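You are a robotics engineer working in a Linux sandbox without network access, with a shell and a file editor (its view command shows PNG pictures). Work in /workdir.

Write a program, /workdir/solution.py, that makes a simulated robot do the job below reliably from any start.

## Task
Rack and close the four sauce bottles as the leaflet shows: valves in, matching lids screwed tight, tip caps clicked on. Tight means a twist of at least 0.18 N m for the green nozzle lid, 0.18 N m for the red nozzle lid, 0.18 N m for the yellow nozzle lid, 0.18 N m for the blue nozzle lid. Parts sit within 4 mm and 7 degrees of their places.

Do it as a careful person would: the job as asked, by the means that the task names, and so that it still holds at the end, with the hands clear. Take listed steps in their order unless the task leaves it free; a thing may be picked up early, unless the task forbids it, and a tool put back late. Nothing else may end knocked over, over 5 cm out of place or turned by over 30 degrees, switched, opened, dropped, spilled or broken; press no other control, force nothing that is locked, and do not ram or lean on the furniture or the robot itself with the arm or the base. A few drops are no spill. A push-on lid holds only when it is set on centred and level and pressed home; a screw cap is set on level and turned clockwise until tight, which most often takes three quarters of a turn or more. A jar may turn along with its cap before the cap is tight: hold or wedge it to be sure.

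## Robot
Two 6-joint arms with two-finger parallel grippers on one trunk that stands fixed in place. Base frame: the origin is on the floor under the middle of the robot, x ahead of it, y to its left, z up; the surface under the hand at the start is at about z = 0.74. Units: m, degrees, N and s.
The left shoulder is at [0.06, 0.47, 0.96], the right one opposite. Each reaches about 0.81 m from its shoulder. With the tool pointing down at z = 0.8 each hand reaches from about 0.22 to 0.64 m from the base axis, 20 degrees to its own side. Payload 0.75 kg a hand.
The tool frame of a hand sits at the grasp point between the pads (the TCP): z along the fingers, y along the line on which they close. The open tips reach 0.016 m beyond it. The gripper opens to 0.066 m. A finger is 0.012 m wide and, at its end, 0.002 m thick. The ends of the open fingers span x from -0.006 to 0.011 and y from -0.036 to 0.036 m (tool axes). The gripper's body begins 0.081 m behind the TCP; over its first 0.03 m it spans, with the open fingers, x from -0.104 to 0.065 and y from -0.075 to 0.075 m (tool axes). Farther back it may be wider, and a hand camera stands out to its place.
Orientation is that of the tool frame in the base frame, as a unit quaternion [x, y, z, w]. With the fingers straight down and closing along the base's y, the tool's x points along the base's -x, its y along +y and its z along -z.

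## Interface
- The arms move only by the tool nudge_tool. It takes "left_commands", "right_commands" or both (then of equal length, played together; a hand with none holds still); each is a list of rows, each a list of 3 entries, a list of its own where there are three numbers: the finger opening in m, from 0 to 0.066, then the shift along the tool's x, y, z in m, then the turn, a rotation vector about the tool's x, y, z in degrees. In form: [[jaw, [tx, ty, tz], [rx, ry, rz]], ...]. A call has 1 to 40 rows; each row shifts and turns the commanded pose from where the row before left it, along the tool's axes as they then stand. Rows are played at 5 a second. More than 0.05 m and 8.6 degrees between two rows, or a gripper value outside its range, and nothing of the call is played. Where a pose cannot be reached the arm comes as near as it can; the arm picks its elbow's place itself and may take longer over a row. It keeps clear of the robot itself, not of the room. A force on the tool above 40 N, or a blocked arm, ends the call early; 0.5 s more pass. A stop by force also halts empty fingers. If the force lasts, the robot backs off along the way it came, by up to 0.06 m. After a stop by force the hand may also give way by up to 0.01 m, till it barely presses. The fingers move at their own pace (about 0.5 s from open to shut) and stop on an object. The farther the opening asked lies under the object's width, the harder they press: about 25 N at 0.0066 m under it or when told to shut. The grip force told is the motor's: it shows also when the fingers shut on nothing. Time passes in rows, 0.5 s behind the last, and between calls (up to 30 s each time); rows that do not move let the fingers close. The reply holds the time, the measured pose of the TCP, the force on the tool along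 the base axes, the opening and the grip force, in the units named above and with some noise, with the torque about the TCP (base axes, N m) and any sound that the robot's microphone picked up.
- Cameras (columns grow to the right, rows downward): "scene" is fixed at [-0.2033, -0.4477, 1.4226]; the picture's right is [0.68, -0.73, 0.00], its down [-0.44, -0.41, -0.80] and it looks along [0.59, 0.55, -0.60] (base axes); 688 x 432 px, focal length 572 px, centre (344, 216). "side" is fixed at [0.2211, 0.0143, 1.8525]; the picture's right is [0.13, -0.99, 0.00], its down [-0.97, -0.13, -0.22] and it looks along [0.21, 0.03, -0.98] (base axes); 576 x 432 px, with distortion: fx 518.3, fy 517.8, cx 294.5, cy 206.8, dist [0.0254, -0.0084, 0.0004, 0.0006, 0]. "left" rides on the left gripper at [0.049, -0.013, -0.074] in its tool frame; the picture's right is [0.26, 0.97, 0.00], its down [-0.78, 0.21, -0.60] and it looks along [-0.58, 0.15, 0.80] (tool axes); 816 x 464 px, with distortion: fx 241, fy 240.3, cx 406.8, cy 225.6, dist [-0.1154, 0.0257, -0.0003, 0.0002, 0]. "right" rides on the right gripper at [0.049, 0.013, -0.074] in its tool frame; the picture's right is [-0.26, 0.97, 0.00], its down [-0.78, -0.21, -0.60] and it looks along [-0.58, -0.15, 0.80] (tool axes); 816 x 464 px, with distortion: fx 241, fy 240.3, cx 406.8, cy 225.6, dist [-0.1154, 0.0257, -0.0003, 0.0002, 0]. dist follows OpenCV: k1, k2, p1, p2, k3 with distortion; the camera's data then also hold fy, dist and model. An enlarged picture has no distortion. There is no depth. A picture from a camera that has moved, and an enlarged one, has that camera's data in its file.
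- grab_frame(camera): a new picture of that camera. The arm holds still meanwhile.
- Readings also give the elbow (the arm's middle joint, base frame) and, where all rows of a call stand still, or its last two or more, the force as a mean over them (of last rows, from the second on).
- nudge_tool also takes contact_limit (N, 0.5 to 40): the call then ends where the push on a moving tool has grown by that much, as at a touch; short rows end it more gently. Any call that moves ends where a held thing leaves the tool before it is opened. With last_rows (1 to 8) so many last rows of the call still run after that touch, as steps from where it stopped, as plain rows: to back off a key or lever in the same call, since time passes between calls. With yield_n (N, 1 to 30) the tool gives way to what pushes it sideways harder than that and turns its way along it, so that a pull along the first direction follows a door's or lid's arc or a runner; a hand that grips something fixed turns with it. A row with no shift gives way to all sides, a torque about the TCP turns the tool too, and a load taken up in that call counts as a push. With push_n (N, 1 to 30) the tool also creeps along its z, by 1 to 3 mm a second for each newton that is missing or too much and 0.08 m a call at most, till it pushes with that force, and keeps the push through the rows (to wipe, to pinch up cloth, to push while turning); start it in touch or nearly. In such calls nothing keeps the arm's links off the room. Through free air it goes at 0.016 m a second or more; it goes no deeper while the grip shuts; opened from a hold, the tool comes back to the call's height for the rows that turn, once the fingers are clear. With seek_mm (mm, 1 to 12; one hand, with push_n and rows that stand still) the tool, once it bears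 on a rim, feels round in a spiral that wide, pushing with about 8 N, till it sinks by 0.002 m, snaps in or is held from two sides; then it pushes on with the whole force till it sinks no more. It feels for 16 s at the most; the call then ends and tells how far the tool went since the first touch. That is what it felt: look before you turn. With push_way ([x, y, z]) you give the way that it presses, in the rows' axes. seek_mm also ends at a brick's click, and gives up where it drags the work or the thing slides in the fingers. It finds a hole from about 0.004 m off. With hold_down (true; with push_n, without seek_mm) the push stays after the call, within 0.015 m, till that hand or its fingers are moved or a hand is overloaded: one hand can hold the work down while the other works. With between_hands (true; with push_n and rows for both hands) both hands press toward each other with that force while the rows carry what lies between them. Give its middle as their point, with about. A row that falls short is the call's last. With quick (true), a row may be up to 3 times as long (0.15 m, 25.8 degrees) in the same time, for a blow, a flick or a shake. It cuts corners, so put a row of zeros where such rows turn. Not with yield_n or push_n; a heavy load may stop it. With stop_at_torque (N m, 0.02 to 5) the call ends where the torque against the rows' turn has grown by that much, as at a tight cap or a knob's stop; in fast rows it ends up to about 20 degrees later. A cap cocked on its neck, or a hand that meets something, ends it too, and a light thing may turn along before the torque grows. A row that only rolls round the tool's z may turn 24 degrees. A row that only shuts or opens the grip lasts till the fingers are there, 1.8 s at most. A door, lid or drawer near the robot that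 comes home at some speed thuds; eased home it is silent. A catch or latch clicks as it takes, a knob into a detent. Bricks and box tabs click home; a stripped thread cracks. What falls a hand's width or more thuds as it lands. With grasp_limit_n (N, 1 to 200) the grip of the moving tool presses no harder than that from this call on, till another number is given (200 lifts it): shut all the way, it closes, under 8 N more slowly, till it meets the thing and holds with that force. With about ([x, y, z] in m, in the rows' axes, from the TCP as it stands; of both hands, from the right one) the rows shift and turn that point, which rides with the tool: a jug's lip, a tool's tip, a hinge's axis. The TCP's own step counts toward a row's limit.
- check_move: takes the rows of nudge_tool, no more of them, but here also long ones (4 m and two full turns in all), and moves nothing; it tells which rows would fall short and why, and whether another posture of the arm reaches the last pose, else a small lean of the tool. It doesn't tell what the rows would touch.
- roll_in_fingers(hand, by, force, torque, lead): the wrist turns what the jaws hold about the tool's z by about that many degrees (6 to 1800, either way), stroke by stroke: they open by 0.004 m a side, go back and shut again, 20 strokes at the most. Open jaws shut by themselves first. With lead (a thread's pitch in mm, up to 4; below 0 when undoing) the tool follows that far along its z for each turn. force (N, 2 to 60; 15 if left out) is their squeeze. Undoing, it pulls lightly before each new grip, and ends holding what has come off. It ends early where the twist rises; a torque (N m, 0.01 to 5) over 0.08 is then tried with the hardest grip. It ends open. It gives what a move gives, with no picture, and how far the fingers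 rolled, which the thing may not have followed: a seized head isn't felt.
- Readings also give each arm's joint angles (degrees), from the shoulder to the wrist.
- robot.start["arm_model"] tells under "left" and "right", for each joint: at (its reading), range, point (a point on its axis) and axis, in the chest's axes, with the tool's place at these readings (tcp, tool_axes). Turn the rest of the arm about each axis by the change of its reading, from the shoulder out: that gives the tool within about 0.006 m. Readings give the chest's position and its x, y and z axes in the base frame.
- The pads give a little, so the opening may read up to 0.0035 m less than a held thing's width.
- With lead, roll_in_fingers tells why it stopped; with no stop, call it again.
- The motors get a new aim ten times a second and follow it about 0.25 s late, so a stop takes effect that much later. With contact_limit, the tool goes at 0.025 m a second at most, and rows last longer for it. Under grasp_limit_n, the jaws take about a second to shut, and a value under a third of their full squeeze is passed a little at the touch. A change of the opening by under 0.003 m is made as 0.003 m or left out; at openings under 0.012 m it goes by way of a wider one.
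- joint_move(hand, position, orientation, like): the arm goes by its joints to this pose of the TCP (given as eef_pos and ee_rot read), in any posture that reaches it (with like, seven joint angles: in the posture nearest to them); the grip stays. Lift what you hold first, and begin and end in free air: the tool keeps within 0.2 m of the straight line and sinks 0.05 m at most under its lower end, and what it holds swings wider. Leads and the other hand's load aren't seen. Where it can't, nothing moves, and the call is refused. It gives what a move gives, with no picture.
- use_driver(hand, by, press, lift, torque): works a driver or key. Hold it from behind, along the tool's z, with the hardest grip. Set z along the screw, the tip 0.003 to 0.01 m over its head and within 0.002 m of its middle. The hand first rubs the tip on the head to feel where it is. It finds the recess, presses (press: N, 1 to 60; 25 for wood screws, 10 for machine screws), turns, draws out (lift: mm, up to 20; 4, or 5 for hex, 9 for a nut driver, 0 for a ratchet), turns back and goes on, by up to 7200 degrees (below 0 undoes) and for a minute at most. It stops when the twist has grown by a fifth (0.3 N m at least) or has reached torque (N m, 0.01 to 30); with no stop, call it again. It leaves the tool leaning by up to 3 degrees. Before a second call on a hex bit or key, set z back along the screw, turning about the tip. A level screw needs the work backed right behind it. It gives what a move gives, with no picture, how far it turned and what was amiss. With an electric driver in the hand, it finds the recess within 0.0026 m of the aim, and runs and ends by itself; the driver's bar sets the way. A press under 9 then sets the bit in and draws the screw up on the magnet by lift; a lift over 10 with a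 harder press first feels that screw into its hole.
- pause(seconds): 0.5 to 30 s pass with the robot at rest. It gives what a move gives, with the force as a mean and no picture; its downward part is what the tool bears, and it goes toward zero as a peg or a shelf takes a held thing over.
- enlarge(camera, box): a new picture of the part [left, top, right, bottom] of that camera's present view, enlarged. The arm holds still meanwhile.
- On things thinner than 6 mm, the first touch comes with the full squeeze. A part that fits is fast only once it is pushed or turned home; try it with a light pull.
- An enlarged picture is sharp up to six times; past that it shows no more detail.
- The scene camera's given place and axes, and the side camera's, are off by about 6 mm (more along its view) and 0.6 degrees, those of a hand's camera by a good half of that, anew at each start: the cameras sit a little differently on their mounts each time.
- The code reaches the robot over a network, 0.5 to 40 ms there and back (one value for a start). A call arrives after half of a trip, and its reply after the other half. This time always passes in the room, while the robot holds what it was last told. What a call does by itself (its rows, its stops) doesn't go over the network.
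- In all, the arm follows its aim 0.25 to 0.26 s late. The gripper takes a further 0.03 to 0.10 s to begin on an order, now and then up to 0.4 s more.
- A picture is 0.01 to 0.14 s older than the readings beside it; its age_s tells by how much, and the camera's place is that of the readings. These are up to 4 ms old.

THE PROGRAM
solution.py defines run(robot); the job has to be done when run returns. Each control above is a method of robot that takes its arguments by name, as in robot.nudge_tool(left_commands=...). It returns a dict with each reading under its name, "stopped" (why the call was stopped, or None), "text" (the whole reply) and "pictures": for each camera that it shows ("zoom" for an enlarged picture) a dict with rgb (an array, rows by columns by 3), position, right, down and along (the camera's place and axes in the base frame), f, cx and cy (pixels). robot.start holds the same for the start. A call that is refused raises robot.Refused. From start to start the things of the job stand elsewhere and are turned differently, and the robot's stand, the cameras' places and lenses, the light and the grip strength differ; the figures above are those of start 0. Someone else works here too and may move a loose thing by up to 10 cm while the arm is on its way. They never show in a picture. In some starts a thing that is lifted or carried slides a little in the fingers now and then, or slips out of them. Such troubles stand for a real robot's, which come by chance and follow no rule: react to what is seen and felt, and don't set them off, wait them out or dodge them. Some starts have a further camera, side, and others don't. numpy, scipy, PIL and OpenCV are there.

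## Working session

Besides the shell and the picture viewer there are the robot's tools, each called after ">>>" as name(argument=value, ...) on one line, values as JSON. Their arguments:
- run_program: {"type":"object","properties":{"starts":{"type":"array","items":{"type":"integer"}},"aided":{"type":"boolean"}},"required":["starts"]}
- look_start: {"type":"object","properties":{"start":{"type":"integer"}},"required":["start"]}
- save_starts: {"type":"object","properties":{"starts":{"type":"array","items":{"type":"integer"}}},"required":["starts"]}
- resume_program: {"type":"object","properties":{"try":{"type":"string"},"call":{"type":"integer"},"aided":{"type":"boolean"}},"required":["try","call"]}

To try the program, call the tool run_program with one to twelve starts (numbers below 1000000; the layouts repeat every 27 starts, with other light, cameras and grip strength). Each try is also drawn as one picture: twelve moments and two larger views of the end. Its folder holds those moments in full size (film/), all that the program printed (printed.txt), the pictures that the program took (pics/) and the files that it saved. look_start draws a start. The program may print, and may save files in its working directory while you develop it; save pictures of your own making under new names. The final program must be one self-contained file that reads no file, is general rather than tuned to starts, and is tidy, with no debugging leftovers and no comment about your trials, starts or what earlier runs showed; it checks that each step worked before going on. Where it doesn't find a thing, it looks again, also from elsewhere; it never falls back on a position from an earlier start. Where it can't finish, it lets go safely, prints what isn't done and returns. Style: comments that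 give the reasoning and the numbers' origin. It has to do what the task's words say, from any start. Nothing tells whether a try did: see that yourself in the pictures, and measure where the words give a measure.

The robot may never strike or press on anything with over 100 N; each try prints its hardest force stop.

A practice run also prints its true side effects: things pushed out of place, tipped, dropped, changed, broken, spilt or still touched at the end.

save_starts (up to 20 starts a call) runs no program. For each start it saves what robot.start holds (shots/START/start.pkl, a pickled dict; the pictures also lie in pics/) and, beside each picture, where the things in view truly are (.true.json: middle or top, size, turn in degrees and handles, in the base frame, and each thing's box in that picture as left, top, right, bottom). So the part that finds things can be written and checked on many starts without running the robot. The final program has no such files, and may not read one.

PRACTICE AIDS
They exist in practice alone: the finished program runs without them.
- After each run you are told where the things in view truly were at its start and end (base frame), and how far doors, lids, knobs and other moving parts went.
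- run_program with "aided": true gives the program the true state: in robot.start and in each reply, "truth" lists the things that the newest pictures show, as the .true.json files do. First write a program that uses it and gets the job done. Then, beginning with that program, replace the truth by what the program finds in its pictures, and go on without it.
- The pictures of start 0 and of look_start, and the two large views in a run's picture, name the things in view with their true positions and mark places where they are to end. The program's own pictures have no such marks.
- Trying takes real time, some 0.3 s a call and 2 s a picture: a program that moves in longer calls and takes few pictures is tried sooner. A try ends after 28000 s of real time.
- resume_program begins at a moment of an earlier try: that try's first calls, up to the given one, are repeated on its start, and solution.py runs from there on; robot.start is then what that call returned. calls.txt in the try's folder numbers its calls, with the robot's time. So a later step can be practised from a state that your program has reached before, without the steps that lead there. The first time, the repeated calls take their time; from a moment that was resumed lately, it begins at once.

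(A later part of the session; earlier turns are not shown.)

```bash
cd /workdir && cat src/a_geom.py src/b_shapes.py
```

```text
import collections
import contextlib
import copy
import functools
import itertools

import cv2
import numpy as np
from scipy.sparse import csr_matrix
from scipy.sparse.csgraph import dijkstra
from scipy.spatial import ConvexHull, KDTree
from scipy.spatial.distance import cdist
from scipy.spatial.transform import Rotation

MM = 0.001
UP = np.array([0.0, 0.0, 1.0])
TABLE = 0.74


# ---------------------------------------------------------------- rigid poses

def turn(vector):
    """Rotation matrix of a rotation vector in radians."""
    return cv2.Rodrigues(np.asarray(vector, float))[0]


def turn_vector(matrix):
    return Rotation.from_matrix(matrix).as_rotvec()


def pose(place=(0, 0, 0), axes=None):
    out = np.eye(4)
    out[:3, 3] = place
    if axes is not None:
        out[:3, :3] = axes
    return out


def level(x, y, z=TABLE, yaw=0.0):
    """Pose of an upright thing; yaw in radians."""
    return pose((x, y, z), turn((0, 0, yaw)))


def yaw_of(frame):
    """Radians by which a frame's y has been turned about the vertical."""
    return np.arctan2(-frame[0, 1], frame[1, 1])


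def levelled(frame):
    return level(*frame[:3, 3], yaw_of(frame))


def raised(frame, height):
    return pose(UP * height) @ frame


def inv(frame):
    return pose(-frame[:3, :3].T @ frame[:3, 3], frame[:3, :3].T)


def carry(frame, points):
    return np.asarray(points, float) @ frame[:3, :3].T + frame[:3, 3]


def twist(delta):
    """Pose of a shift (first three numbers) and a rotation vector (last three)."""
    return pose(delta[:3], turn(delta[3:]))


def untwist(frame):
    return np.r_[frame[:3, 3], turn_vector(frame[:3, :3])]


def around(points, reach):
    """The points, each moved by reach in all six directions."""
    return np.vstack([points + shift for shift in reach * np.r_[np.eye(3), -np.eye(3)]])


def unit(vector):
    return vector / (np.linalg.norm(vector, axis=-1, keepdims=True) + 1e-12)


def lean(frame):
    """Degrees between a frame's z and the vertical."""
    return np.degrees(np.arccos(np.clip(frame[2, 2], -1, 1)))


def tool_axes(heading, tilt):
    """Tool axes with level jaws, tilted from straight down toward the heading (degrees)."""
    a, t = np.radians([heading, tilt])
    z = np.array([np.sin(t) * np.cos(a), np.sin(t) * np.sin(a), -np.cos(t)])
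    y = np.array([-np.sin(a), np.cos(a), 0.0])
    return np.column_stack([np.cross(y, z), y, z])


def tilt_of(tool):
    return np.degrees(np.arctan2(-tool[2, 0], -tool[2, 2]))


# --------------------------------------------------------------------- shapes
# Every shape gives, in its own frame: edges(eye), the points and tangents of its edges as
# seen from eye; hides(eye, points), which points it covers; distance(points), how far
# they are from it; and corners, which enclose it. A part's skin dots its outside.

def line_edges(a, b, step):
    a, b = np.asarray(a, float), np.asarray(b, float)
    count = max(2, int(np.linalg.norm(b - a) / step))
    share = (np.arange(count)[:, None] + 0.5) / count
    return a + share * (b - a), np.tile(unit(b - a), (count, 1))


def ring_edges(centre, radius, step):
    angle = np.linspace(0, 2 * np.pi, max(12, int(2 * np.pi * radius / step)), endpoint=False)
    c, s = np.cos(angle), np.sin(angle)
    return np.add(centre, radius * np.c_[c, s, 0 * c]), np.c_[-s, c, 0 * c]


def loop_edges(corners, step):
    return [line_edges(a, b, step) for a, b in zip(corners, np.roll(corners, -1, axis=0))]


def join(edges):
    return np.vstack([e[0] for e in edges]), np.vstack([e[1] for e in edges])


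class Round:
    """A body of revolution. profile: (radius, height) from the foot up;
    rings: the circles that show as edges; bore: one inside its mouth; all in mm."""

    def __init__(self, profile, rings, bore=None):
        self.bore = None if bore is None else np.array(bore) * MM
        self.profile = np.array(profile, float) * MM
        self.rings = np.array(rings, float) * MM
        self.radius = self.profile[:, 0].max()
        self.height = self.profile[-1, 1]
        self.corners = self.circles(self.profile)
        heights = np.linspace(0, self.height, int(self.height / 0.02) + 2)
        self.skin = np.vstack([(0, 0, 0), self.circles([self.profile[self.profile[:, 0].argmax()]]),
                               self.circles(zip(np.interp(heights, *self.profile.T[::-1]), heights))])

    @staticmethod
    def circles(sections):
        return np.array([(r * np.cos(a), r * np.sin(a), z) for r, z in sections for a in np.arange(8) * np.pi / 4])

    def width(self, height):
        return 2 * np.interp(height, self.profile[:, 1], self.profile[:, 0])

    def resting(self, degrees):
        """Its pose on the ground at that angle from upright: its middle over the origin, its top toward x."""
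        angle = np.radians(degrees)
        sine, cosine = np.sin(angle), np.cos(angle)
        return pose((-sine * self.height / 2, 0, (self.profile @ (sine, -cosine)).max()), turn((0, angle, 0)))

    def distance(self, points):
        flat = np.stack([np.hypot(points[:, 0], points[:, 1]), points[:, 2]], 1)
        starts, spans = self.profile[:-1], np.diff(self.profile, axis=0)
        offsets = flat[:, None] - starts
        share = np.clip((offsets * spans).sum(2) / (spans ** 2).sum(1), 0, 1)
        wall = np.linalg.norm(offsets - share[..., None] * spans, axis=2).min(1)
        inside = flat[:, 0] < np.interp(flat[:, 1], self.profile[:, 1], self.profile[:, 0])
        return np.where(inside, np.maximum(np.maximum(flat[:, 1] - self.height, -flat[:, 1]), -wall), wall)

    def edges(self, eye, step):
        found = [ring_edges((0, 0, z), r, step) for r, z in self.rings]
        far, bearing = np.hypot(eye[0], eye[1]), np.arctan2(eye[1], eye[0])
        for (r0, z0), (r1, z1) in zip(self.profile, self.profile[1:]):
            if z1 - z0 < 1.5 * MM:
                continue
            # The outline of a cone lies where its normal is square to the line of sight.
            cosine = (r0 + (r1 - r0) / (z1 - z0) * (eye[2] - z0)) / max(far, 1e-9)
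            if abs(cosine) < 1:
                for angle in (bearing - np.arccos(cosine), bearing + np.arccos(cosine)):
                    c, s = np.cos(angle), np.sin(angle)
                    found.append(line_edges((r0 * c, r0 * s, z0), (r1 * c, r1 * s, z1), step))
        points, tangents = join(found)
        seen = ~self.hides(eye, points, -0.08 * MM)
        found = [(points[seen], tangents[seen])]
        if self.bore is not None and eye[2] > self.height:
            points, tangents = ring_edges((0, 0, self.bore[1]), self.bore[0], step)
            mouth = points + (eye - points) * (self.height - self.bore[1]) / (eye[2] - self.bore[1])
            seen = np.hypot(mouth[:, 0], mouth[:, 1]) < self.bore[0] + 1 * MM
            found.append((points[seen], tangents[seen]))
        return join(found)

    def hides(self, eye, points, margin):
        ray = eye - points
        rise = np.where(np.abs(ray[:, 2]) < 1e-9, 1e-9, ray[:, 2])
        hidden = np.zeros(len(points), bool)
        for (r0, z0), (r1, z1) in zip(self.profile, self.profile[1:]):
            if z1 - z0 < 0.2 * MM:
                continue
            ends = (np.array([[z0 - margin], [z1 + margin]]) - points[:, 2]) / rise
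            first, last = np.maximum(ends.min(0), 0), np.minimum(ends.max(0), 1)
            slope = (r1 - r0) / (z1 - z0)
            radius, growth = r0 + margin + slope * (points[:, 2] - z0), slope * rise
            # Squared distance from the axis less squared radius is a parabola along the ray.
            a = (ray[:, :2] ** 2).sum(1) - growth ** 2
            b = (points[:, :2] * ray[:, :2]).sum(1) - radius * growth
            c = (points[:, :2] ** 2).sum(1) - radius ** 2
            for t in (first, last, np.clip(-b / np.where(a > 1e-12, a, 1e-12), first, last)):
                hidden |= (first < last) & (a * t * t + 2 * b * t + c < 0)
        return hidden


class Slab:
    """A flat part: an outline (counter-clockwise), round holes (x, y, radius)
    and printed rectangles (x0, x1, y0, y1) on its top, all in mm."""

    def __init__(self, outline, height, holes=(), prints=(), walls=True):
        self.outline = np.array(outline, float) * MM
        self.height = height * MM
        self.holes = np.array(holes, float).reshape(-1, 3) * MM
        self.prints = np.array(prints, float).reshape(-1, 4) * MM
        self.walls = walls
        self.corners = np.array([(x, y, z) for x, y in self.outline for z in (0, self.height)])
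        self.skin = np.vstack([self.corners, join(loop_edges(self.corners[::2], 0.015))[0]])
        # Each outline here is a union of rectangles that straddle the line y = 0.
        spans = [(half, self.outline[np.abs(self.outline[:, 1]) >= half, 0])
                 for half in np.unique(np.abs(self.outline[:, 1]))]
        self.boxes = [(np.array([xs.min(), -half, 0]), np.array([xs.max(), half, self.height])) for half, xs in spans]

    def distance(self, points):
        beyond = [np.maximum(low - points, points - high) for low, high in self.boxes]
        return np.min([np.linalg.norm(np.maximum(b, 0), axis=1) + np.minimum(b.max(1), 0) for b in beyond], axis=0)

    def edges(self, eye, step):
        found = []
        for z in (self.height, 0.0) if self.walls else (self.height,):
            found += loop_edges(np.c_[self.outline, np.full(len(self.outline), z)], step)
            found += [ring_edges((x, y, z), r, step) for x, y, r in self.holes]
        for x0, x1, y0, y1 in self.prints:
            corners = np.c_[[x0, x1, x1, x0], [y0, y0, y1, y1], np.full(4, self.height)]
            found += loop_edges(corners, step)
        points, tangents = join(found)
        seen = ~self.hides(eye, points, -0.1 * MM)
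        return points[seen], tangents[seen]

    def covers(self, xy, margin):
        inside = np.zeros(len(xy), bool)
        for low, high in self.boxes:
            inside |= ((xy > low[:2] - margin) & (xy < high[:2] + margin)).all(1)
        for x, y, r in self.holes:
            inside &= np.hypot(xy[:, 0] - x, xy[:, 1] - y) > r - margin
        return inside

    def hides(self, eye, points, margin):
        ray = eye - points
        rise = np.where(np.abs(ray[:, 2]) < 1e-9, 1e-9, ray[:, 2])
        hidden = np.zeros(len(points), bool)
        for z in np.array([0.02, 0.25, 0.5, 0.75, 0.98]) * self.height:
            t = (z - points[:, 2]) / rise
            hidden |= (t > 0) & (t < 1) & self.covers(points[:, :2] + t[:, None] * ray[:, :2], margin)
        return hidden


class Block:
    """A convex body given by its corners, with the lines (two ends each) that show as edges; in mm."""

    def __init__(self, corners, lines=()):
        self.corners = np.array(corners, float) * MM
        self.planes = np.unique(ConvexHull(self.corners).equations.round(7), axis=0)
        self.lines = np.array(lines, float) * MM

    def distance(self, points):
        return (points @ self.planes[:, :3].T + self.planes[:, 3]).max(1)

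    def edges(self, eye, step):
        return join([line_edges(a, b, step) for a, b in self.lines])

    def hides(self, eye, points, margin):
        depth = points @ self.planes[:, :3].T + self.planes[:, 3] - margin
        rate = (eye - points) @ self.planes[:, :3].T
        t = -depth / np.where(np.abs(rate) < 1e-12, 1e-12, rate)
        enter = np.where(rate < 0, t, 0).max(1)
        leave = np.where(rate >= 0, t, 1).min(1)
        return np.maximum(enter, 0) < np.minimum(leave, 1)


# The parts' sizes in mm, measured in enlarged pictures from several sides.
BOTTLE = Round([(27.5, 0), (27.5, 106.1), (21, 117.4), (21, 133.3), (20.1, 134)],
               [(27.5, 0), (27.5, 91.9), (27.5, 106.1), (21, 117.4), (21, 133.3), (18.5, 134)], bore=(17, 132.5))
VALVE = Round([(16, 0), (16.5, 8.9), (20.6, 8.9), (20.6, 10.9), (7, 10.9), (7, 20.9), (6, 21.9)],
              [(16, 0), (20.6, 8.9), (20.6, 10.9), (7, 10.9), (7, 20.9), (6, 21.9)])
LID = Round([(25.3, 0), (25.3, 16.8), (24.6, 17.8), (13.45, 17.8), (11.1, 27.4), (4, 41.9), (4, 51), (2.6, 52.9)],
            [(25.3, 0), (25.3, 16.8), (24.6, 17.8), (13.45, 17.8), (4, 41.9), (2.6, 52.9)])
CAP = Round([(7.95, 0), (7.95, 10.1), (7.1, 18.3), (6.3, 19)], [(7.95, 0), (7.1, 18.3)])
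POST = Round([(7.9, 0), (7.9, 42.5), (4.45, 42.5), (4.45, 57.2), (2.5, 61)], [(7.9, 0), (7.9, 42.5)])

# The rack's frame: on the table midway between the posts, y along them, x away from the robot.
SLOTS = np.array([108, 36, -36, -108]) * MM
POSTS = np.array([162, -162]) * MM
BASE = Slab([(-61.6, -177.5), (41.3, -177.5), (41.3, 177.5), (-61.6, 177.5)], 9,
            prints=[(-59.3, -40.7, y - 33, y + 33) for y in SLOTS / MM], walls=False)
PLATE = Slab([(-35.9, -144), (-14.9, -144), (-14.9, -178), (14.9, -178), (14.9, -144), (35.9, -144),
              (35.9, 144), (14.9, 144), (14.9, 178), (-14.9, 178), (-14.9, 144), (-35.9, 144)], 10,
             holes=[(0, y, 28.45) for y in SLOTS / MM] + [(0, y, 5.2) for y in POSTS / MM])

# The leaflet: an A3 card that leans back by 30 degrees on a prop, from the middle of its foot.
CARD = [(0, 210, 0), (0, -210, 0), (148.5, -210, 257), (148.5, 210, 257)]
LEAFLET = Block(CARD + [(180, 210, 0), (180, -210, 0)], [(CARD[k - 1], CARD[k]) for k in range(4)])


def finger(side, sections):
    """A piece of a shut finger from its sections (z, least x, most x, least y, most y) in the tool's frame."""
    return side, Block([(x, side * y, z) for z, x0, x1, y0, y1 in sections for x in (x0, x1) for y in (y0, y1)])


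# What the fingers hide from the hand's camera: a blade and a thick root each.
FINGERS = [finger(side, sections) for side in (1, -1) for sections in (
    [(16, -1.3, 8.7, 0, 2.3), (-40, -23, 19, 6, 25)], [(-36, -24, 21, 5, 29), (-50, -30, 27, 6, 31), (-80, -30, 27, 6, 31)])]

# The fingers' outline against the table, wide open: the tip's edge, the far inner and the near outer edge.
FINGER_LINES = [[(x, side * (33 + y), z) for x, y, z in ends] for side in (1, -1) for ends in (
    [(-0.94, 0, 16), (8.65, 0, 16)], [(-0.94, 0, 16), (-10.15, 2.57, -10)], [(8.65, 2.59, 16), (13.99, 13.92, -10)])]


class Wires:
    """Lines (two ends each, in mm) that hide nothing."""

    def __init__(self, lines):
        self.lines = np.array(lines, float) * MM
        self.corners = self.lines.reshape(-1, 3)

    edges = Block.edges


BODIES = {kind: [(shape, pose())] for kind, shape in dict(
    bottle=BOTTLE, valve=VALVE, lid=LID, cap=CAP, plate=PLATE, leaflet=LEAFLET, fingers=Wires(FINGER_LINES)).items()}
BODIES["rack"] = [(BASE, pose())] + [(POST, pose((0, y, BASE.height))) for y in POSTS]


class Thing:
    """A rigid thing, the pose at which it is believed to be, the thing that
    it has been set on, and whether it has been screwed or clicked fast there."""

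    def __init__(self, kind, frame, colour=None, angle=0):
        self.kind, self.colour = kind, colour
        self.on, self.fast = None, False
        self.shape = BODIES[kind][0][0]
        self.round = isinstance(self.shape, Round)
        self.lay(frame, angle)

    def lay(self, frame, angle=0):
        """A toppled part keeps a level frame on the table, in which it rests at that angle from upright."""
        self.frame, self.angle = frame, angle
        self.bodies = [(self.shape, self.shape.resting(angle))] if angle else BODIES[self.kind]

    @property
    def name(self):
        return self.kind if self.colour in (None, "orange") else f"{self.colour} {self.kind}"

    @property
    def place(self):
        return self.frame[:3, 3]

    def at(self, frame, angle=0):
        """A stand-in for the thing at another pose."""
        return Thing(self.kind, frame, self.colour, angle)

    def placed(self):
        return [(shape, self.frame @ at) for shape, at in self.bodies]

    def corners(self):
        return np.vstack([carry(at, shape.corners) for shape, at in self.placed()])


def bodies_of(things, but=()):
    return [body for thing in things if thing not in but for body in thing.placed()]
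```

```bash
cd /workdir && cat src/c_vision.py src/d_arm.py
```

```text
# --------------------------------------------------------------------- vision

COLOURS = ("green", "red", "yellow", "blue")
# Middle and half width of each colour's hue in degrees, after grey balance.
HUES = {"green": (130, 35), "red": (357, 13), "yellow": (45, 10), "blue": (226, 18), "orange": (25, 10)}


class View:
    """A picture, its lens, and where its camera is believed to be (eye)."""

    def __init__(self, picture, eye=None, gains=None):
        self.rgb = np.asarray(picture["rgb"])[:, :, :3].astype(np.float32)
        self.size = np.array(self.rgb.shape[1::-1])
        self.focal = np.array([picture["f"], picture.get("fy", picture["f"])], float)
        # The given centre counts from the picture's corner, arrays from the first pixel's middle.
        self.centre = np.array([picture["cx"], picture["cy"]], float) - 0.5
        self.dist = np.array(picture["dist"], float) if picture.get("dist") is not None else np.zeros(5)
        self.told = pose(picture["position"], Rotation.from_matrix(np.column_stack(
            [picture["right"], picture["down"], picture["along"]])).as_matrix())
        self.eye = self.told if eye is None else eye
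        self.gains = np.ones(3, np.float32) if gains is None else gains
        self.smooth = cv2.GaussianBlur(self.rgb, (0, 0), 0.8)
        self.blockers = []

    def pixels(self, local):
        """Pixels of points in the camera's frame; far outside the picture for those behind it."""
        xy = local[:, :2] / np.maximum(local[:, 2:], 1e-3)
        r2 = (xy ** 2).sum(1, keepdims=True)
        k1, k2, p1, p2, k3 = self.dist
        x, y, r = xy[:, :1], xy[:, 1:], np.minimum(r2, 6.0)
        bent = xy * (1 + r * (k1 + r * (k2 + r * k3))) + (r2 < 6) * np.hstack(
            [2 * p1 * x * y + p2 * (r + 2 * x * x), p1 * (r + 2 * y * y) + 2 * p2 * x * y])
        return np.where(local[:, 2:] > 1e-3, bent * self.focal + self.centre, -1e5)

    def project(self, points):
        return self.pixels(carry(inv(self.eye), np.atleast_2d(points)))

    def rays(self, uv):
        """Unit lines of sight through pixels, in the camera's frame."""
        lens = np.array([[self.focal[0], 0, self.centre[0]], [0, self.focal[1], self.centre[1]], [0, 0, 1]])
        xy = cv2.undistortPointsIter(np.array(uv, float).reshape(-1, 1, 2), lens, self.dist, None, None,
                                     (cv2.TERM_CRITERIA_COUNT, 30, 0))[:, 0]
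        return unit(np.c_[xy, np.ones(len(xy))])

    def at_height(self, uv, z):
        rays = self.rays(uv) @ self.eye[:3, :3].T
        return self.eye[:3, 3] + rays * (z - self.eye[2, 3]) / np.minimum(rays[:, 2:], -1e-3)

    def inside(self, uv, border=3):
        return ((uv > border) & (uv < self.size - 1 - border)).all(1)

    def sample(self, image, uv):
        grid = uv.astype(np.float32).reshape(len(uv), -1, 2)
        return cv2.remap(image, grid[..., 0], grid[..., 1], cv2.INTER_LINEAR, borderMode=cv2.BORDER_REPLICATE)

    def balance(self, points):
        """Set the gains that make the bare table, seen at most of these points, grey."""
        uv = self.project(points)
        uv = uv[self.inside(uv)]
        if len(uv) > 30:
            seen = self.sample(self.smooth, uv)[:, 0]
            bright = seen[seen.sum(1) >= np.percentile(seen.sum(1), 45)] + 1
            tint = np.median(bright / bright.mean(1, keepdims=True), axis=0)
            self.gains = (1 / tint).astype(np.float32)

    def hsv(self):
        return cv2.cvtColor(self.smooth * self.gains / 255, cv2.COLOR_RGB2HSV)

    def mask(self, colour):
        """1 where the picture has that colour, else 0."""
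        middle, width = HUES[colour]
        hue, saturation, value = cv2.split(self.hsv)
        off = (hue - middle + 180) % 360 - 180
        # Where bright light clips the red, orange looks yellow and yellow looks greenish.
        beyond = 25 * (self.smooth[..., 0] > 245) if colour in ("orange", "yellow") else 0
        return ((-width < off) & (off < width + beyond) & (saturation > 0.33)
                & (saturation * value > 0.05)).astype(np.float32)


def in_sight(view, points, blockers, margin):
    """Which points lie in the picture, behind none of the blockers ((shape, pose), grown by margin)."""
    eye = view.eye[:3, 3]
    seen = view.inside(view.project(points))
    rays = unit(points - eye)
    for shape, at in blockers:
        middle = (shape.corners.min(0) + shape.corners.max(0)) / 2
        radius = np.linalg.norm(shape.corners - middle, axis=1).max() + abs(margin)
        near = seen & (np.linalg.norm(np.cross(rays, carry(at, middle) - eye), axis=1) < radius)
        if near.any():
            back = inv(at)
            seen[near] = ~shape.hides(carry(back, eye), carry(back, points[near]), margin)
    return seen


def visible_edges(view, frame, bodies, blockers, spacing):
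    """Edge points and tangents of bodies ((shape, pose) in frame) that the view can show."""
    placed = [(shape, frame @ at) for shape, at in bodies]
    found = []
    for index, (shape, at) in enumerate(placed):
        local = carry(inv(at), view.eye[:3, 3])
        distance = max(0.05, np.linalg.norm(local - shape.corners.mean(0)))
        step = spacing * min(distance, 0.25 * distance + 0.75 * abs(local[2]) + 0.03) / view.focal[0]
        points, tangents = shape.edges(local, max(step, 0.25 * MM))
        points, tangents = carry(at, points), tangents @ at[:3, :3].T
        keep = in_sight(view, points, placed[:index] + placed[index + 1:], -0.3 * MM)
        keep[keep] = in_sight(view, points[keep], list(blockers) + view.blockers, 0.8 * MM)
        found.append((points[keep], tangents[keep]))
    points, tangents = join(found)
    return carry(inv(frame), points), tangents @ frame[:3, :3]


def edge_normals(view, frame, points, tangents):
    uv = view.project(carry(frame, points))
    along = unit(view.project(carry(frame, points + 1e-4 * tangents)) - uv)
    return uv, along, along[:, ::-1] * [1, -1]


def edge_candidates(view, uv, along, across, reach):
    """Offsets and strengths of the colour edges within reach pixels across each point."""
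    offsets = np.arange(-reach - 2, reach + 3.0)
    line = uv[:, None] + offsets[None, :, None] * across[:, None]
    colour = sum(view.sample(view.smooth, line + k * along[:, None]) for k in (-1.5, 0, 1.5)) / 3
    # The square root evens out the contrast of bright and of dim pictures.
    slope = np.linalg.norm(colour[:, 2:] - colour[:, :-2], axis=2) / np.sqrt(colour.mean(2)[:, 1:-1] + 30)
    left, middle, right = slope[:, :-2], slope[:, 1:-1], slope[:, 2:]
    peak = (middle >= left) & (middle > right)
    where = offsets[2:-2] + 0.5 * (left - right) / np.minimum(left - 2 * middle + right, -1e-6) * peak
    noise = max(0.12, 1.5 * np.median(slope))
    return where, peak * np.clip((middle - noise) / (middle + 3 * noise), 0, 1)


class Fit:
    """A fitted pose, the share of the edge points that were met, and their number. The picture
    alone would pull it further by the step that solves: information @ step = pull."""

    def __init__(self, frame, share=0.0, count=0, information=None, pull=None):
        self.frame, self.share, self.count, self.information, self.pull = frame, share, count, information, pull
        self.hidden = information is None

    def bear(self, height, slack):
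        """Keep the fit within slack of the height at which the thing must rest. From above, a wrong
        shape farther down can look the same, so each mm beyond the slack costs 0.03 of the share."""
        off = self.frame[2, 3] - height
        excess = off - np.clip(off, -slack, slack)
        self.frame, self.share = raised(self.frame, -excess), self.share - 0.03 * abs(excess) / MM


def refine(view, frame, bodies, spread, blockers=(), reach=6, prior=None):
    """Fit the pose of a rigid group of bodies to the picture's edges. spread: how far it
    may lie from the prior pose, along and about its own axes (m, radians)."""
    prior = frame if prior is None else prior
    stiffness = np.diag(1 / np.square(spread))
    fit = Fit(frame)
    for width in (reach / 2, max(reach / 4, 1), 1.0):
        points, tangents = visible_edges(view, frame, bodies, blockers, 3)
        if len(points) < 12:
            return Fit(frame)
        keep = np.linspace(0, len(points) - 1, min(len(points), 900)).astype(int)
        points, tangents = points[keep], tangents[keep]
        uv, along, across = edge_normals(view, frame, points, tangents)
        where, strength = edge_candidates(view, uv, along, across, int(2 * width + 2))

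        def shift(at):
            return ((view.project(carry(at, points)) - uv) * across).sum(1)

        slopes = np.column_stack([shift(frame @ twist(1e-5 * axis)) / 1e-5 for axis in np.eye(6)])
        for sigma in np.linspace(width, max(0.6, width / 2), 6):
            # Each point is drawn to its candidates by their strength and nearness, or to none.
            gaps = where - shift(frame)[:, None]
            pull = strength * np.exp(-0.5 * (gaps / sigma) ** 2)
            total = pull.sum(1) + 1e-9
            # Neighbouring points share their errors, so about 60 count as independent.
            weight = total / (total + 0.1) / sigma ** 2 * min(1, 60 / len(points)) * 4
            normal = slopes.T @ (weight[:, None] * slopes) + stiffness
            force = slopes.T @ (weight * (pull * gaps).sum(1) / total) - stiffness @ untwist(inv(prior) @ frame)
            frame = frame @ twist(np.linalg.solve(normal, force))
        met = ((np.abs(where - shift(frame)[:, None]) < 1.3) & (strength > 0.1)).any(1)
        fit = Fit(frame, met.mean(), int(met.sum()), normal - stiffness, stiffness @ untwist(inv(prior) @ frame))
    return fit


def search(view, frame, bodies, blockers, reach, depth=0.0, colour=None):
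    """The pose at which the bodies' edges best meet edges of the same direction (and colour). It is shifted
    by up to reach across the line of sight and depth along it; with no depth, along the table."""
    points, tangents = visible_edges(view, frame, bodies, blockers, 6)
    if len(points) < 10:
        return frame
    keep = np.linspace(0, len(points) - 1, min(len(points), 160)).astype(int)
    across = edge_normals(view, frame, points[keep], tangents[keep])[2]
    points = carry(frame, points[keep])
    sight = points.mean(0) - view.eye[:3, 3]
    distance = np.linalg.norm(sight)
    grain = max(1.0, reach * view.focal[0] / distance / 14)
    side = unit(np.cross(sight, view.eye[:3, 1]))
    step = grain * distance / view.focal[0]
    deeper = 2 * step * distance / np.ptp(points, axis=0).max()
    grid = np.arange(-int(reach / step), int(reach / step) + 1) * step
    depths = np.arange(-int(depth / deeper + 0.5), int(depth / deeper + 0.5) + 1) * deeper
    axes = [side, np.cross(unit(sight), side), unit(sight)] if depth else np.eye(3)
    moves = np.array(list(itertools.product(grid, grid, depths))) @ axes
    uv = view.project((points[None] + moves[:, None]).reshape(-1, 3))
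    uv = (uv.reshape(len(moves), -1, 2) + 0.5) / grain - 0.5

    def shrunk(image):
        return cv2.resize(image, None, fx=1 / grain, fy=1 / grain, interpolation=cv2.INTER_AREA)

    xx, xy, yy = (view.sample(t, uv) for t in edge_tensor(shrunk(view.smooth)))
    u, v = across.T
    energy = np.maximum(xx * u * u + 2 * xy * u * v + yy * v * v, 0)
    clear = np.maximum(np.sqrt(energy) - np.sqrt(np.maximum(xx + yy - energy, 0)), 0)
    clear = clear / (clear + 0.6)
    if colour:
        clear *= 0.3 + 0.7 * view.sample(cv2.dilate(shrunk(view.mask(colour)), np.ones((3, 3))), uv)
    score = np.where(((uv > 0) & (uv < view.size / grain - 1)).all(2), clear, 0.15).mean(1)
    score -= 0.03 * (np.linalg.norm(moves, axis=1) / max(reach, depth)) ** 2
    return pose(moves[score.argmax()]) @ frame


def edge_tensor(image):
    """Products of the colour slopes along the columns and rows, summed over the colours."""
    image = cv2.sqrt(image + 30)
    gx, gy = cv2.Sobel(image, -1, 1, 0, scale=0.25), cv2.Sobel(image, -1, 0, 1, scale=0.25)
    return [cv2.transform(product, np.ones((1, 3))) for product in (gx * gx, gx * gy, gy * gy)]


def blobs(view, colour, least=4):
    """Middle (pixels) and area of each patch of that colour; lettering on labels is closed over."""
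    mask = cv2.morphologyEx(view.mask(colour).astype(np.uint8), cv2.MORPH_CLOSE, np.ones((3, 3)))
    found = []
    for contour in cv2.findContours(mask, cv2.RETR_EXTERNAL, cv2.CHAIN_APPROX_NONE)[0]:
        moments = cv2.moments(cv2.convexHull(contour))
        if moments["m00"] >= least:
            found.append((moments["m10"] / moments["m00"], moments["m01"] / moments["m00"], moments["m00"]))
    return np.array(found).reshape(-1, 3)


# ----------------------------------------------------------------------- arms

HANDS = ("left", "right")
OPEN = 0.066
# The degrees by which a hand may be tilted from straight down; backward, to get at things close to the arm's foot.
TILTS = np.arange(-30, 61, 5)
# Degrees by which each joint's aim must lead it before it slides, backward and forward, and
# what each N m of the arm's weight adds to that; measured by stepping the joints to and fro.
SLACK = np.radians([[-0.17, -0.32, 0, -0.2, -0.05, -0.18], [0.17, 0.1, 0.25, 0.25, 0.3, 0.18]])
SLACK_PER_NM = np.radians([[0, -0.22, -0.28, 0, -0.5, 0], [0, -0.055, -0.1, 0, -0.4, 0]])
# N m per radian by which a joint's motor answers a lead of its aim.
STIFFNESS = np.array([70, 265, 227, 30, 100, 9])
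# A joint nearer than this to its goal is left alone: about 0.3 mm at the fingers.
CLOSE_ENOUGH = np.radians([0.04, 0.04, 0.05, 0.1, 0.08, 0.15])


class Trouble(Exception):
    """A step did not work; the text says what was seen."""


class NoWay(Trouble):
    """An arm has not set out, since it has no free way."""


class Chain:
    """One arm's kinematics, from the joint axes that the robot tells at the start."""

    def __init__(self, model, chest):
        self.real = [k for k, axis in enumerate(model["axis"]) if any(axis)]
        self.home = np.radians(model["at"])[self.real]
        self.limits = np.radians(model["range"])[self.real]
        self.axes = unit(np.array(model["axis"], float)[self.real])
        self.points = np.array(model["point"])[self.real] + chest
        self.tool = pose(np.add(model["tcp"], chest), Rotation.from_matrix(np.array(model["tool_axes"]).T).as_matrix())
        self.shoulder = self.points[1]

    def links(self, joints):
        """The tool's pose and each joint's point and axis at these joint angles."""
        moved, points, axes = np.eye(4), [], []
        for point, axis, angle in zip(self.points, self.axes, joints - self.home):
            points.append(moved[:3, :3] @ point + moved[:3, 3])
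            axes.append(moved[:3, :3] @ axis)
            axes_turn = turn(axis * angle)
            moved = moved @ pose(point - axes_turn @ point, axes_turn)
        return moved @ self.tool, np.array(points), np.array(axes)

    def jacobian(self, joints):
        tool, points, axes = self.links(joints)
        return tool, np.hstack([np.cross(axes, tool[:3, 3] - points), axes]).T

    def solve(self, goal, joints):
        """Joint angles near the given ones that reach the goal, and the distance left."""
        joints = np.array(joints, float)
        for _ in range(40):
            tool, slopes = self.jacobian(joints)
            miss = np.r_[goal[:3, 3] - tool[:3, 3], turn_vector(goal[:3, :3] @ tool[:3, :3].T)]
            if np.abs(miss).max() < 1e-5:
                break
            step = np.linalg.solve(slopes.T @ slopes + 1e-5 * np.eye(6), slopes.T @ miss)
            joints = np.clip(joints + step * min(1, 0.4 / np.abs(step).max()), *self.limits.T)
        return joints, np.abs(miss).max()

    def weight(self, joints):
        """Torque of the arm's own weight on each joint, for three masses of about 0.8 kg."""
        tool, points, axes = self.links(joints)
        masses = np.array([(points[1] + points[2]) / 2, (points[2] + points[4]) / 2, (points[4] + tool[:3, 3]) / 2])
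        levers = np.cross(masses[None] - points[:, None], -8 * UP)
        return np.einsum("jmk,jk,jm->j", levers, axes, np.arange(6)[:, None] < [2, 3, 6])


def between(a, b, share):
    return pose(a[:3, 3] + share * (b[:3, 3] - a[:3, 3]),
                turn(share * turn_vector(b[:3, :3] @ a[:3, :3].T)) @ a[:3, :3])


def apart(a, b):
    """Metres and degrees between two poses."""
    return np.linalg.norm(b[:3, 3] - a[:3, 3]), np.degrees(np.linalg.norm(turn_vector(b[:3, :3] @ a[:3, :3].T)))


def eased(rows):
    """Shares of a move that would take so many rows at full speed, starting and ending gently."""
    count = int(np.ceil(rows + 1.5))
    speeds = np.minimum(np.minimum(np.arange(count) + 1, np.arange(count)[::-1] + 0.5) / 2.2, 1)
    while speeds.sum() / speeds.max() < rows:
        speeds = np.insert(speeds, speeds.argmax(), speeds.max())
    return np.cumsum(speeds) / speeds.sum()


def spaced(corners, step=0.035, degrees=7.0):
    """One pose for each row along straight legs through the corners."""
    poses = []
    for a, b in zip(corners, corners[1:]):
        length, angle = apart(a, b)
        poses += [between(a, b, share) for share in eased(max(length / step, angle / degrees))]
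    return poses


class Arm:
    """An arm as it truly stands. Its readings are corrected by a fitted error model, and its
    aim leads each joint by the slack that friction leaves."""

    def __init__(self, robot, hand):
        self.robot, self.hand = robot, hand
        self.side = 1 if hand == "left" else -1
        self.chain = Chain(robot.start["arm_model"][hand], np.array(robot.start["chest position"]))
        # Joint offsets, sag of each joint per N m, and shift and turn of the arm's foot.
        self.error = np.zeros(18)
        self.bias = np.zeros(6)
        # The opening asked and the weight borne; the replies' text and their greatest force since these were cleared.
        self.jaw, self.load, self.heard, self.strain = OPEN, 0.0, "", 0.0
        # The thing in the fingers, its pose in the tool's frame, and the pose from which it was taken.
        self.held = self.in_hand = self.source = None
        # For each tilt, by how much room it is to be avoided since it led to trouble.
        self.dislike = np.zeros(len(TILTS))
        self.read(robot.start)
        self.aim = self.joints.copy()
        self.picture = View(robot.start["pictures"][hand])
        self.told_mounts = [inv(self.chain.links(self.joints)[0]) @ self.picture.told]
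        self.mount = self.told_mounts[0]

    def read(self, reply):
        told = pose(reply[self.hand + "_eef_pos"], Rotation.from_quat(reply[self.hand + "_ee_rot"]).as_matrix())
        # The pose is told more finely than the joint angles are.
        self.angles = list(reply[self.hand + "_joint angles"])
        self.joints = self.chain.solve(told, np.radians(self.angles)[self.chain.real])[0]
        self.width = reply[self.hand + "_width"]

    def foot(self, error):
        return pose(self.chain.shoulder) @ twist(error[12:]) @ pose(-self.chain.shoulder)

    def tool_at(self, joints, error=None, weight=None):
        error = self.error if error is None else error
        weight = self.chain.weight(joints) if weight is None else weight
        return self.foot(error) @ self.chain.links(joints + error[:6] + error[6:12] * weight)[0]

    @property
    def tool(self):
        return self.tool_at(self.joints)

    def joints_for(self, goal, near):
        """The readings at which the tool truly stands at the goal."""
        offsets = self.error[:6] + self.error[6:12] * self.chain.weight(near)
        true, miss = self.chain.solve(inv(self.foot(self.error)) @ goal, near + offsets)
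        if miss > 3 * MM:
            raise Trouble(f"the {self.hand} arm cannot reach {goal[:3, 3].round(3)}")
        return true - self.error[:6] - self.error[6:12] * self.chain.weight(true - offsets)

    def aims(self, poses, push=(0, 0, 0), torque=(0, 0, 0)):
        """Joint aims that lead the tool through the poses while it bears its load and
        exerts a force and a torque."""
        self.origin = last = self.joints
        aims = []
        for goal, push in zip(poses, np.broadcast_to(push, (len(poses), 3))):
            joints = self.joints_for(goal, last)
            slack = SLACK + SLACK_PER_NM * self.chain.weight(joints) + self.bias
            way = np.sign(joints - last) * (np.abs(joints - last) > CLOSE_ENOUGH)
            # A joint that is to stand still is aimed at the middle of its slack.
            last = np.where(way, joints, last)
            wrench = np.r_[np.add(push, self.load * UP), torque]
            aims.append(last + slack.mean(0) + way * (slack[1] - slack[0]) / 2
                        + self.chain.jacobian(joints)[1].T @ wrench / STIFFNESS)
            self.way, self.goal = way, last
        return aims

    def learn(self):
        """After a move through free air, lead the joints that fell short by a little more."""
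        moved = (np.abs(self.goal - self.origin) > np.radians(0.15)) & (self.way != 0)
        self.bias = 0.95 * self.bias + 0.2 * moved * np.clip(self.goal - self.joints, -0.01, 0.01)

    def rows_needed(self, aim):
        """How many rows the way to a joint aim takes. The elbow's friction reads as a force on the tool
        that grows with its speed and as the arm gets straight: 24 N even at rest when it is bent by only
        30 degrees. The pace allowed here keeps that under the 40 N at which the robot stops."""
        (a, _, _), (b, points, _) = self.chain.links(self.aim), self.chain.links(aim)
        length, angle = apart(a, b)
        bend = np.degrees(np.arccos(unit(points[2] - points[1]) @ unit(points[4] - points[2])))
        return int(max(length / 0.046, angle / 8.2, np.degrees(abs(aim - self.aim)[2]) / max(0.8, (bend - 26) / 5))) + 1

    def rows(self, aim, count):
        """So many rows of nudge_tool that lead to a joint aim."""
        poses = [self.chain.links(joints)[0] for joints in np.linspace(self.aim, aim, count + 1)]
        steps = [untwist(inv(a) @ b).round(9) for a, b in itertools.pairwise(poses)]
        self.aim = aim
        return [[float(self.jaw), step[:3].tolist(), np.degrees(step[3:]).tolist()] for step in steps]

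    def anchor(self):
        """Tell the arm its aim outright: at the start and after a stop it is not known."""
        slack = SLACK + SLACK_PER_NM * self.chain.weight(self.joints)
        self.aim = self.joints + slack.mean(0) + self.chain.jacobian(self.joints)[1][2] * self.load / STIFFNESS
        goal = self.chain.links(self.aim)[0]
        try:
            self.read(self.robot.joint_move(hand=self.hand, position=goal[:3, 3].tolist(), like=self.angles,
                                            orientation=Rotation.from_matrix(goal[:3, :3]).as_quat().tolist()))
        except self.robot.Refused:
            self.aim = self.joints

    def move(self, *corners, step=0.04, degrees=7.5):
        """Go through free air along straight legs."""
        play({self: self.aims(spaced([self.tool, *corners], step, degrees))})
        self.learn()

    def settle(self, goal, point=(0, 0, 0), across=0.7 * MM, upright=1.2 * MM):
        """Go to a near goal and correct until the point (tool axes) stands there."""
        for _ in range(5):
            miss = carry(self.tool, point) - carry(goal, point)
            if np.hypot(*miss[:2]) < across and abs(miss[2]) < upright and apart(self.tool, goal)[1] < 1:
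                break
            self.move(goal, step=0.015)

    def grip(self, jaw, **options):
        self.jaw = jaw
        play({self: []}, **options)

    def view(self, box=None):
        """A picture of the hand's camera, or of a box in it, placed by the arm's true pose."""
        if box is None:
            picture = self.robot.grab_frame(camera=self.hand)["pictures"][self.hand]
        else:
            picture = self.robot.enlarge(camera=self.hand, box=box)["pictures"]["zoom"]
        view = View(picture, gains=self.picture.gains)
        # The camera's told place is fresher and finer than the last move's readings.
        self.told_mounts.append(inv(self.chain.links(self.joints)[0]) @ view.told)
        first = self.told_mounts[0]
        usual = first @ twist(np.median([untwist(inv(first) @ m) for m in self.told_mounts], axis=0))
        self.joints = view.joints = self.chain.solve(view.told @ inv(usual), self.joints)[0]
        view.arm, view.width = self, self.width
        self.place_view(view)
        return view

    def place_view(self, view):
        tool = self.tool_at(view.joints)
        view.eye = tool @ self.mount
        view.blockers = [(block, tool @ pose((0, side * view.width / 2, 0))) for side, block in FINGERS]

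    def zoom(self, points):
        """An enlarged picture that holds these points with some room around them."""
        self.picture.eye = self.tool @ self.mount
        uv = np.clip(self.picture.project(points), 0, self.picture.size)
        size = self.picture.size
        # Past six times an enlarged picture shows no more detail.
        half = size / 2 * min(1, max(1 / 6, ((np.ptp(uv, axis=0) + 16) / size).max()))
        middle = np.clip((uv.min(0) + uv.max(0)) / 2, half, size - half)
        return self.view([int(v) for v in np.r_[middle - half, middle + half]])


def play(aims, still=1, **options):
    """Play joint aims on one arm or on both in step. Each moving row shakes the arm a
    little, so still rows follow. Tells whether a stop on torque ended it."""
    rows = {arm: [] for arm in aims}
    for k in range(max(map(len, aims.values())) + still):
        goals = {arm: path[k] if k < len(path) else arm.aim for arm, path in aims.items()}
        count = max(arm.rows_needed(goal) for arm, goal in goals.items())
        for arm, goal in goals.items():
            rows[arm] += arm.rows(goal, count)
    robot = arm.robot
    for first in range(0, len(rows[arm]), 40):
        try:
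            reply = robot.nudge_tool(**{arm.hand + "_commands": own[first:first + 40] for arm, own in rows.items()},
                                     **options)
        except robot.Refused as refusal:
            raise Trouble(f"a move was refused: {refusal}") from None
        for arm in aims:
            arm.read(reply)
            arm.heard += reply["text"]
            arm.strain = max(arm.strain, np.linalg.norm(reply[arm.hand + "_contact_force"]))
        if "torque grew" in (reply["stopped"] or ""):
            for arm in aims:
                arm.anchor()
            return True
        if reply["stopped"]:
            raise Trouble(f"a move was stopped: {reply['stopped']}")
    return False
```

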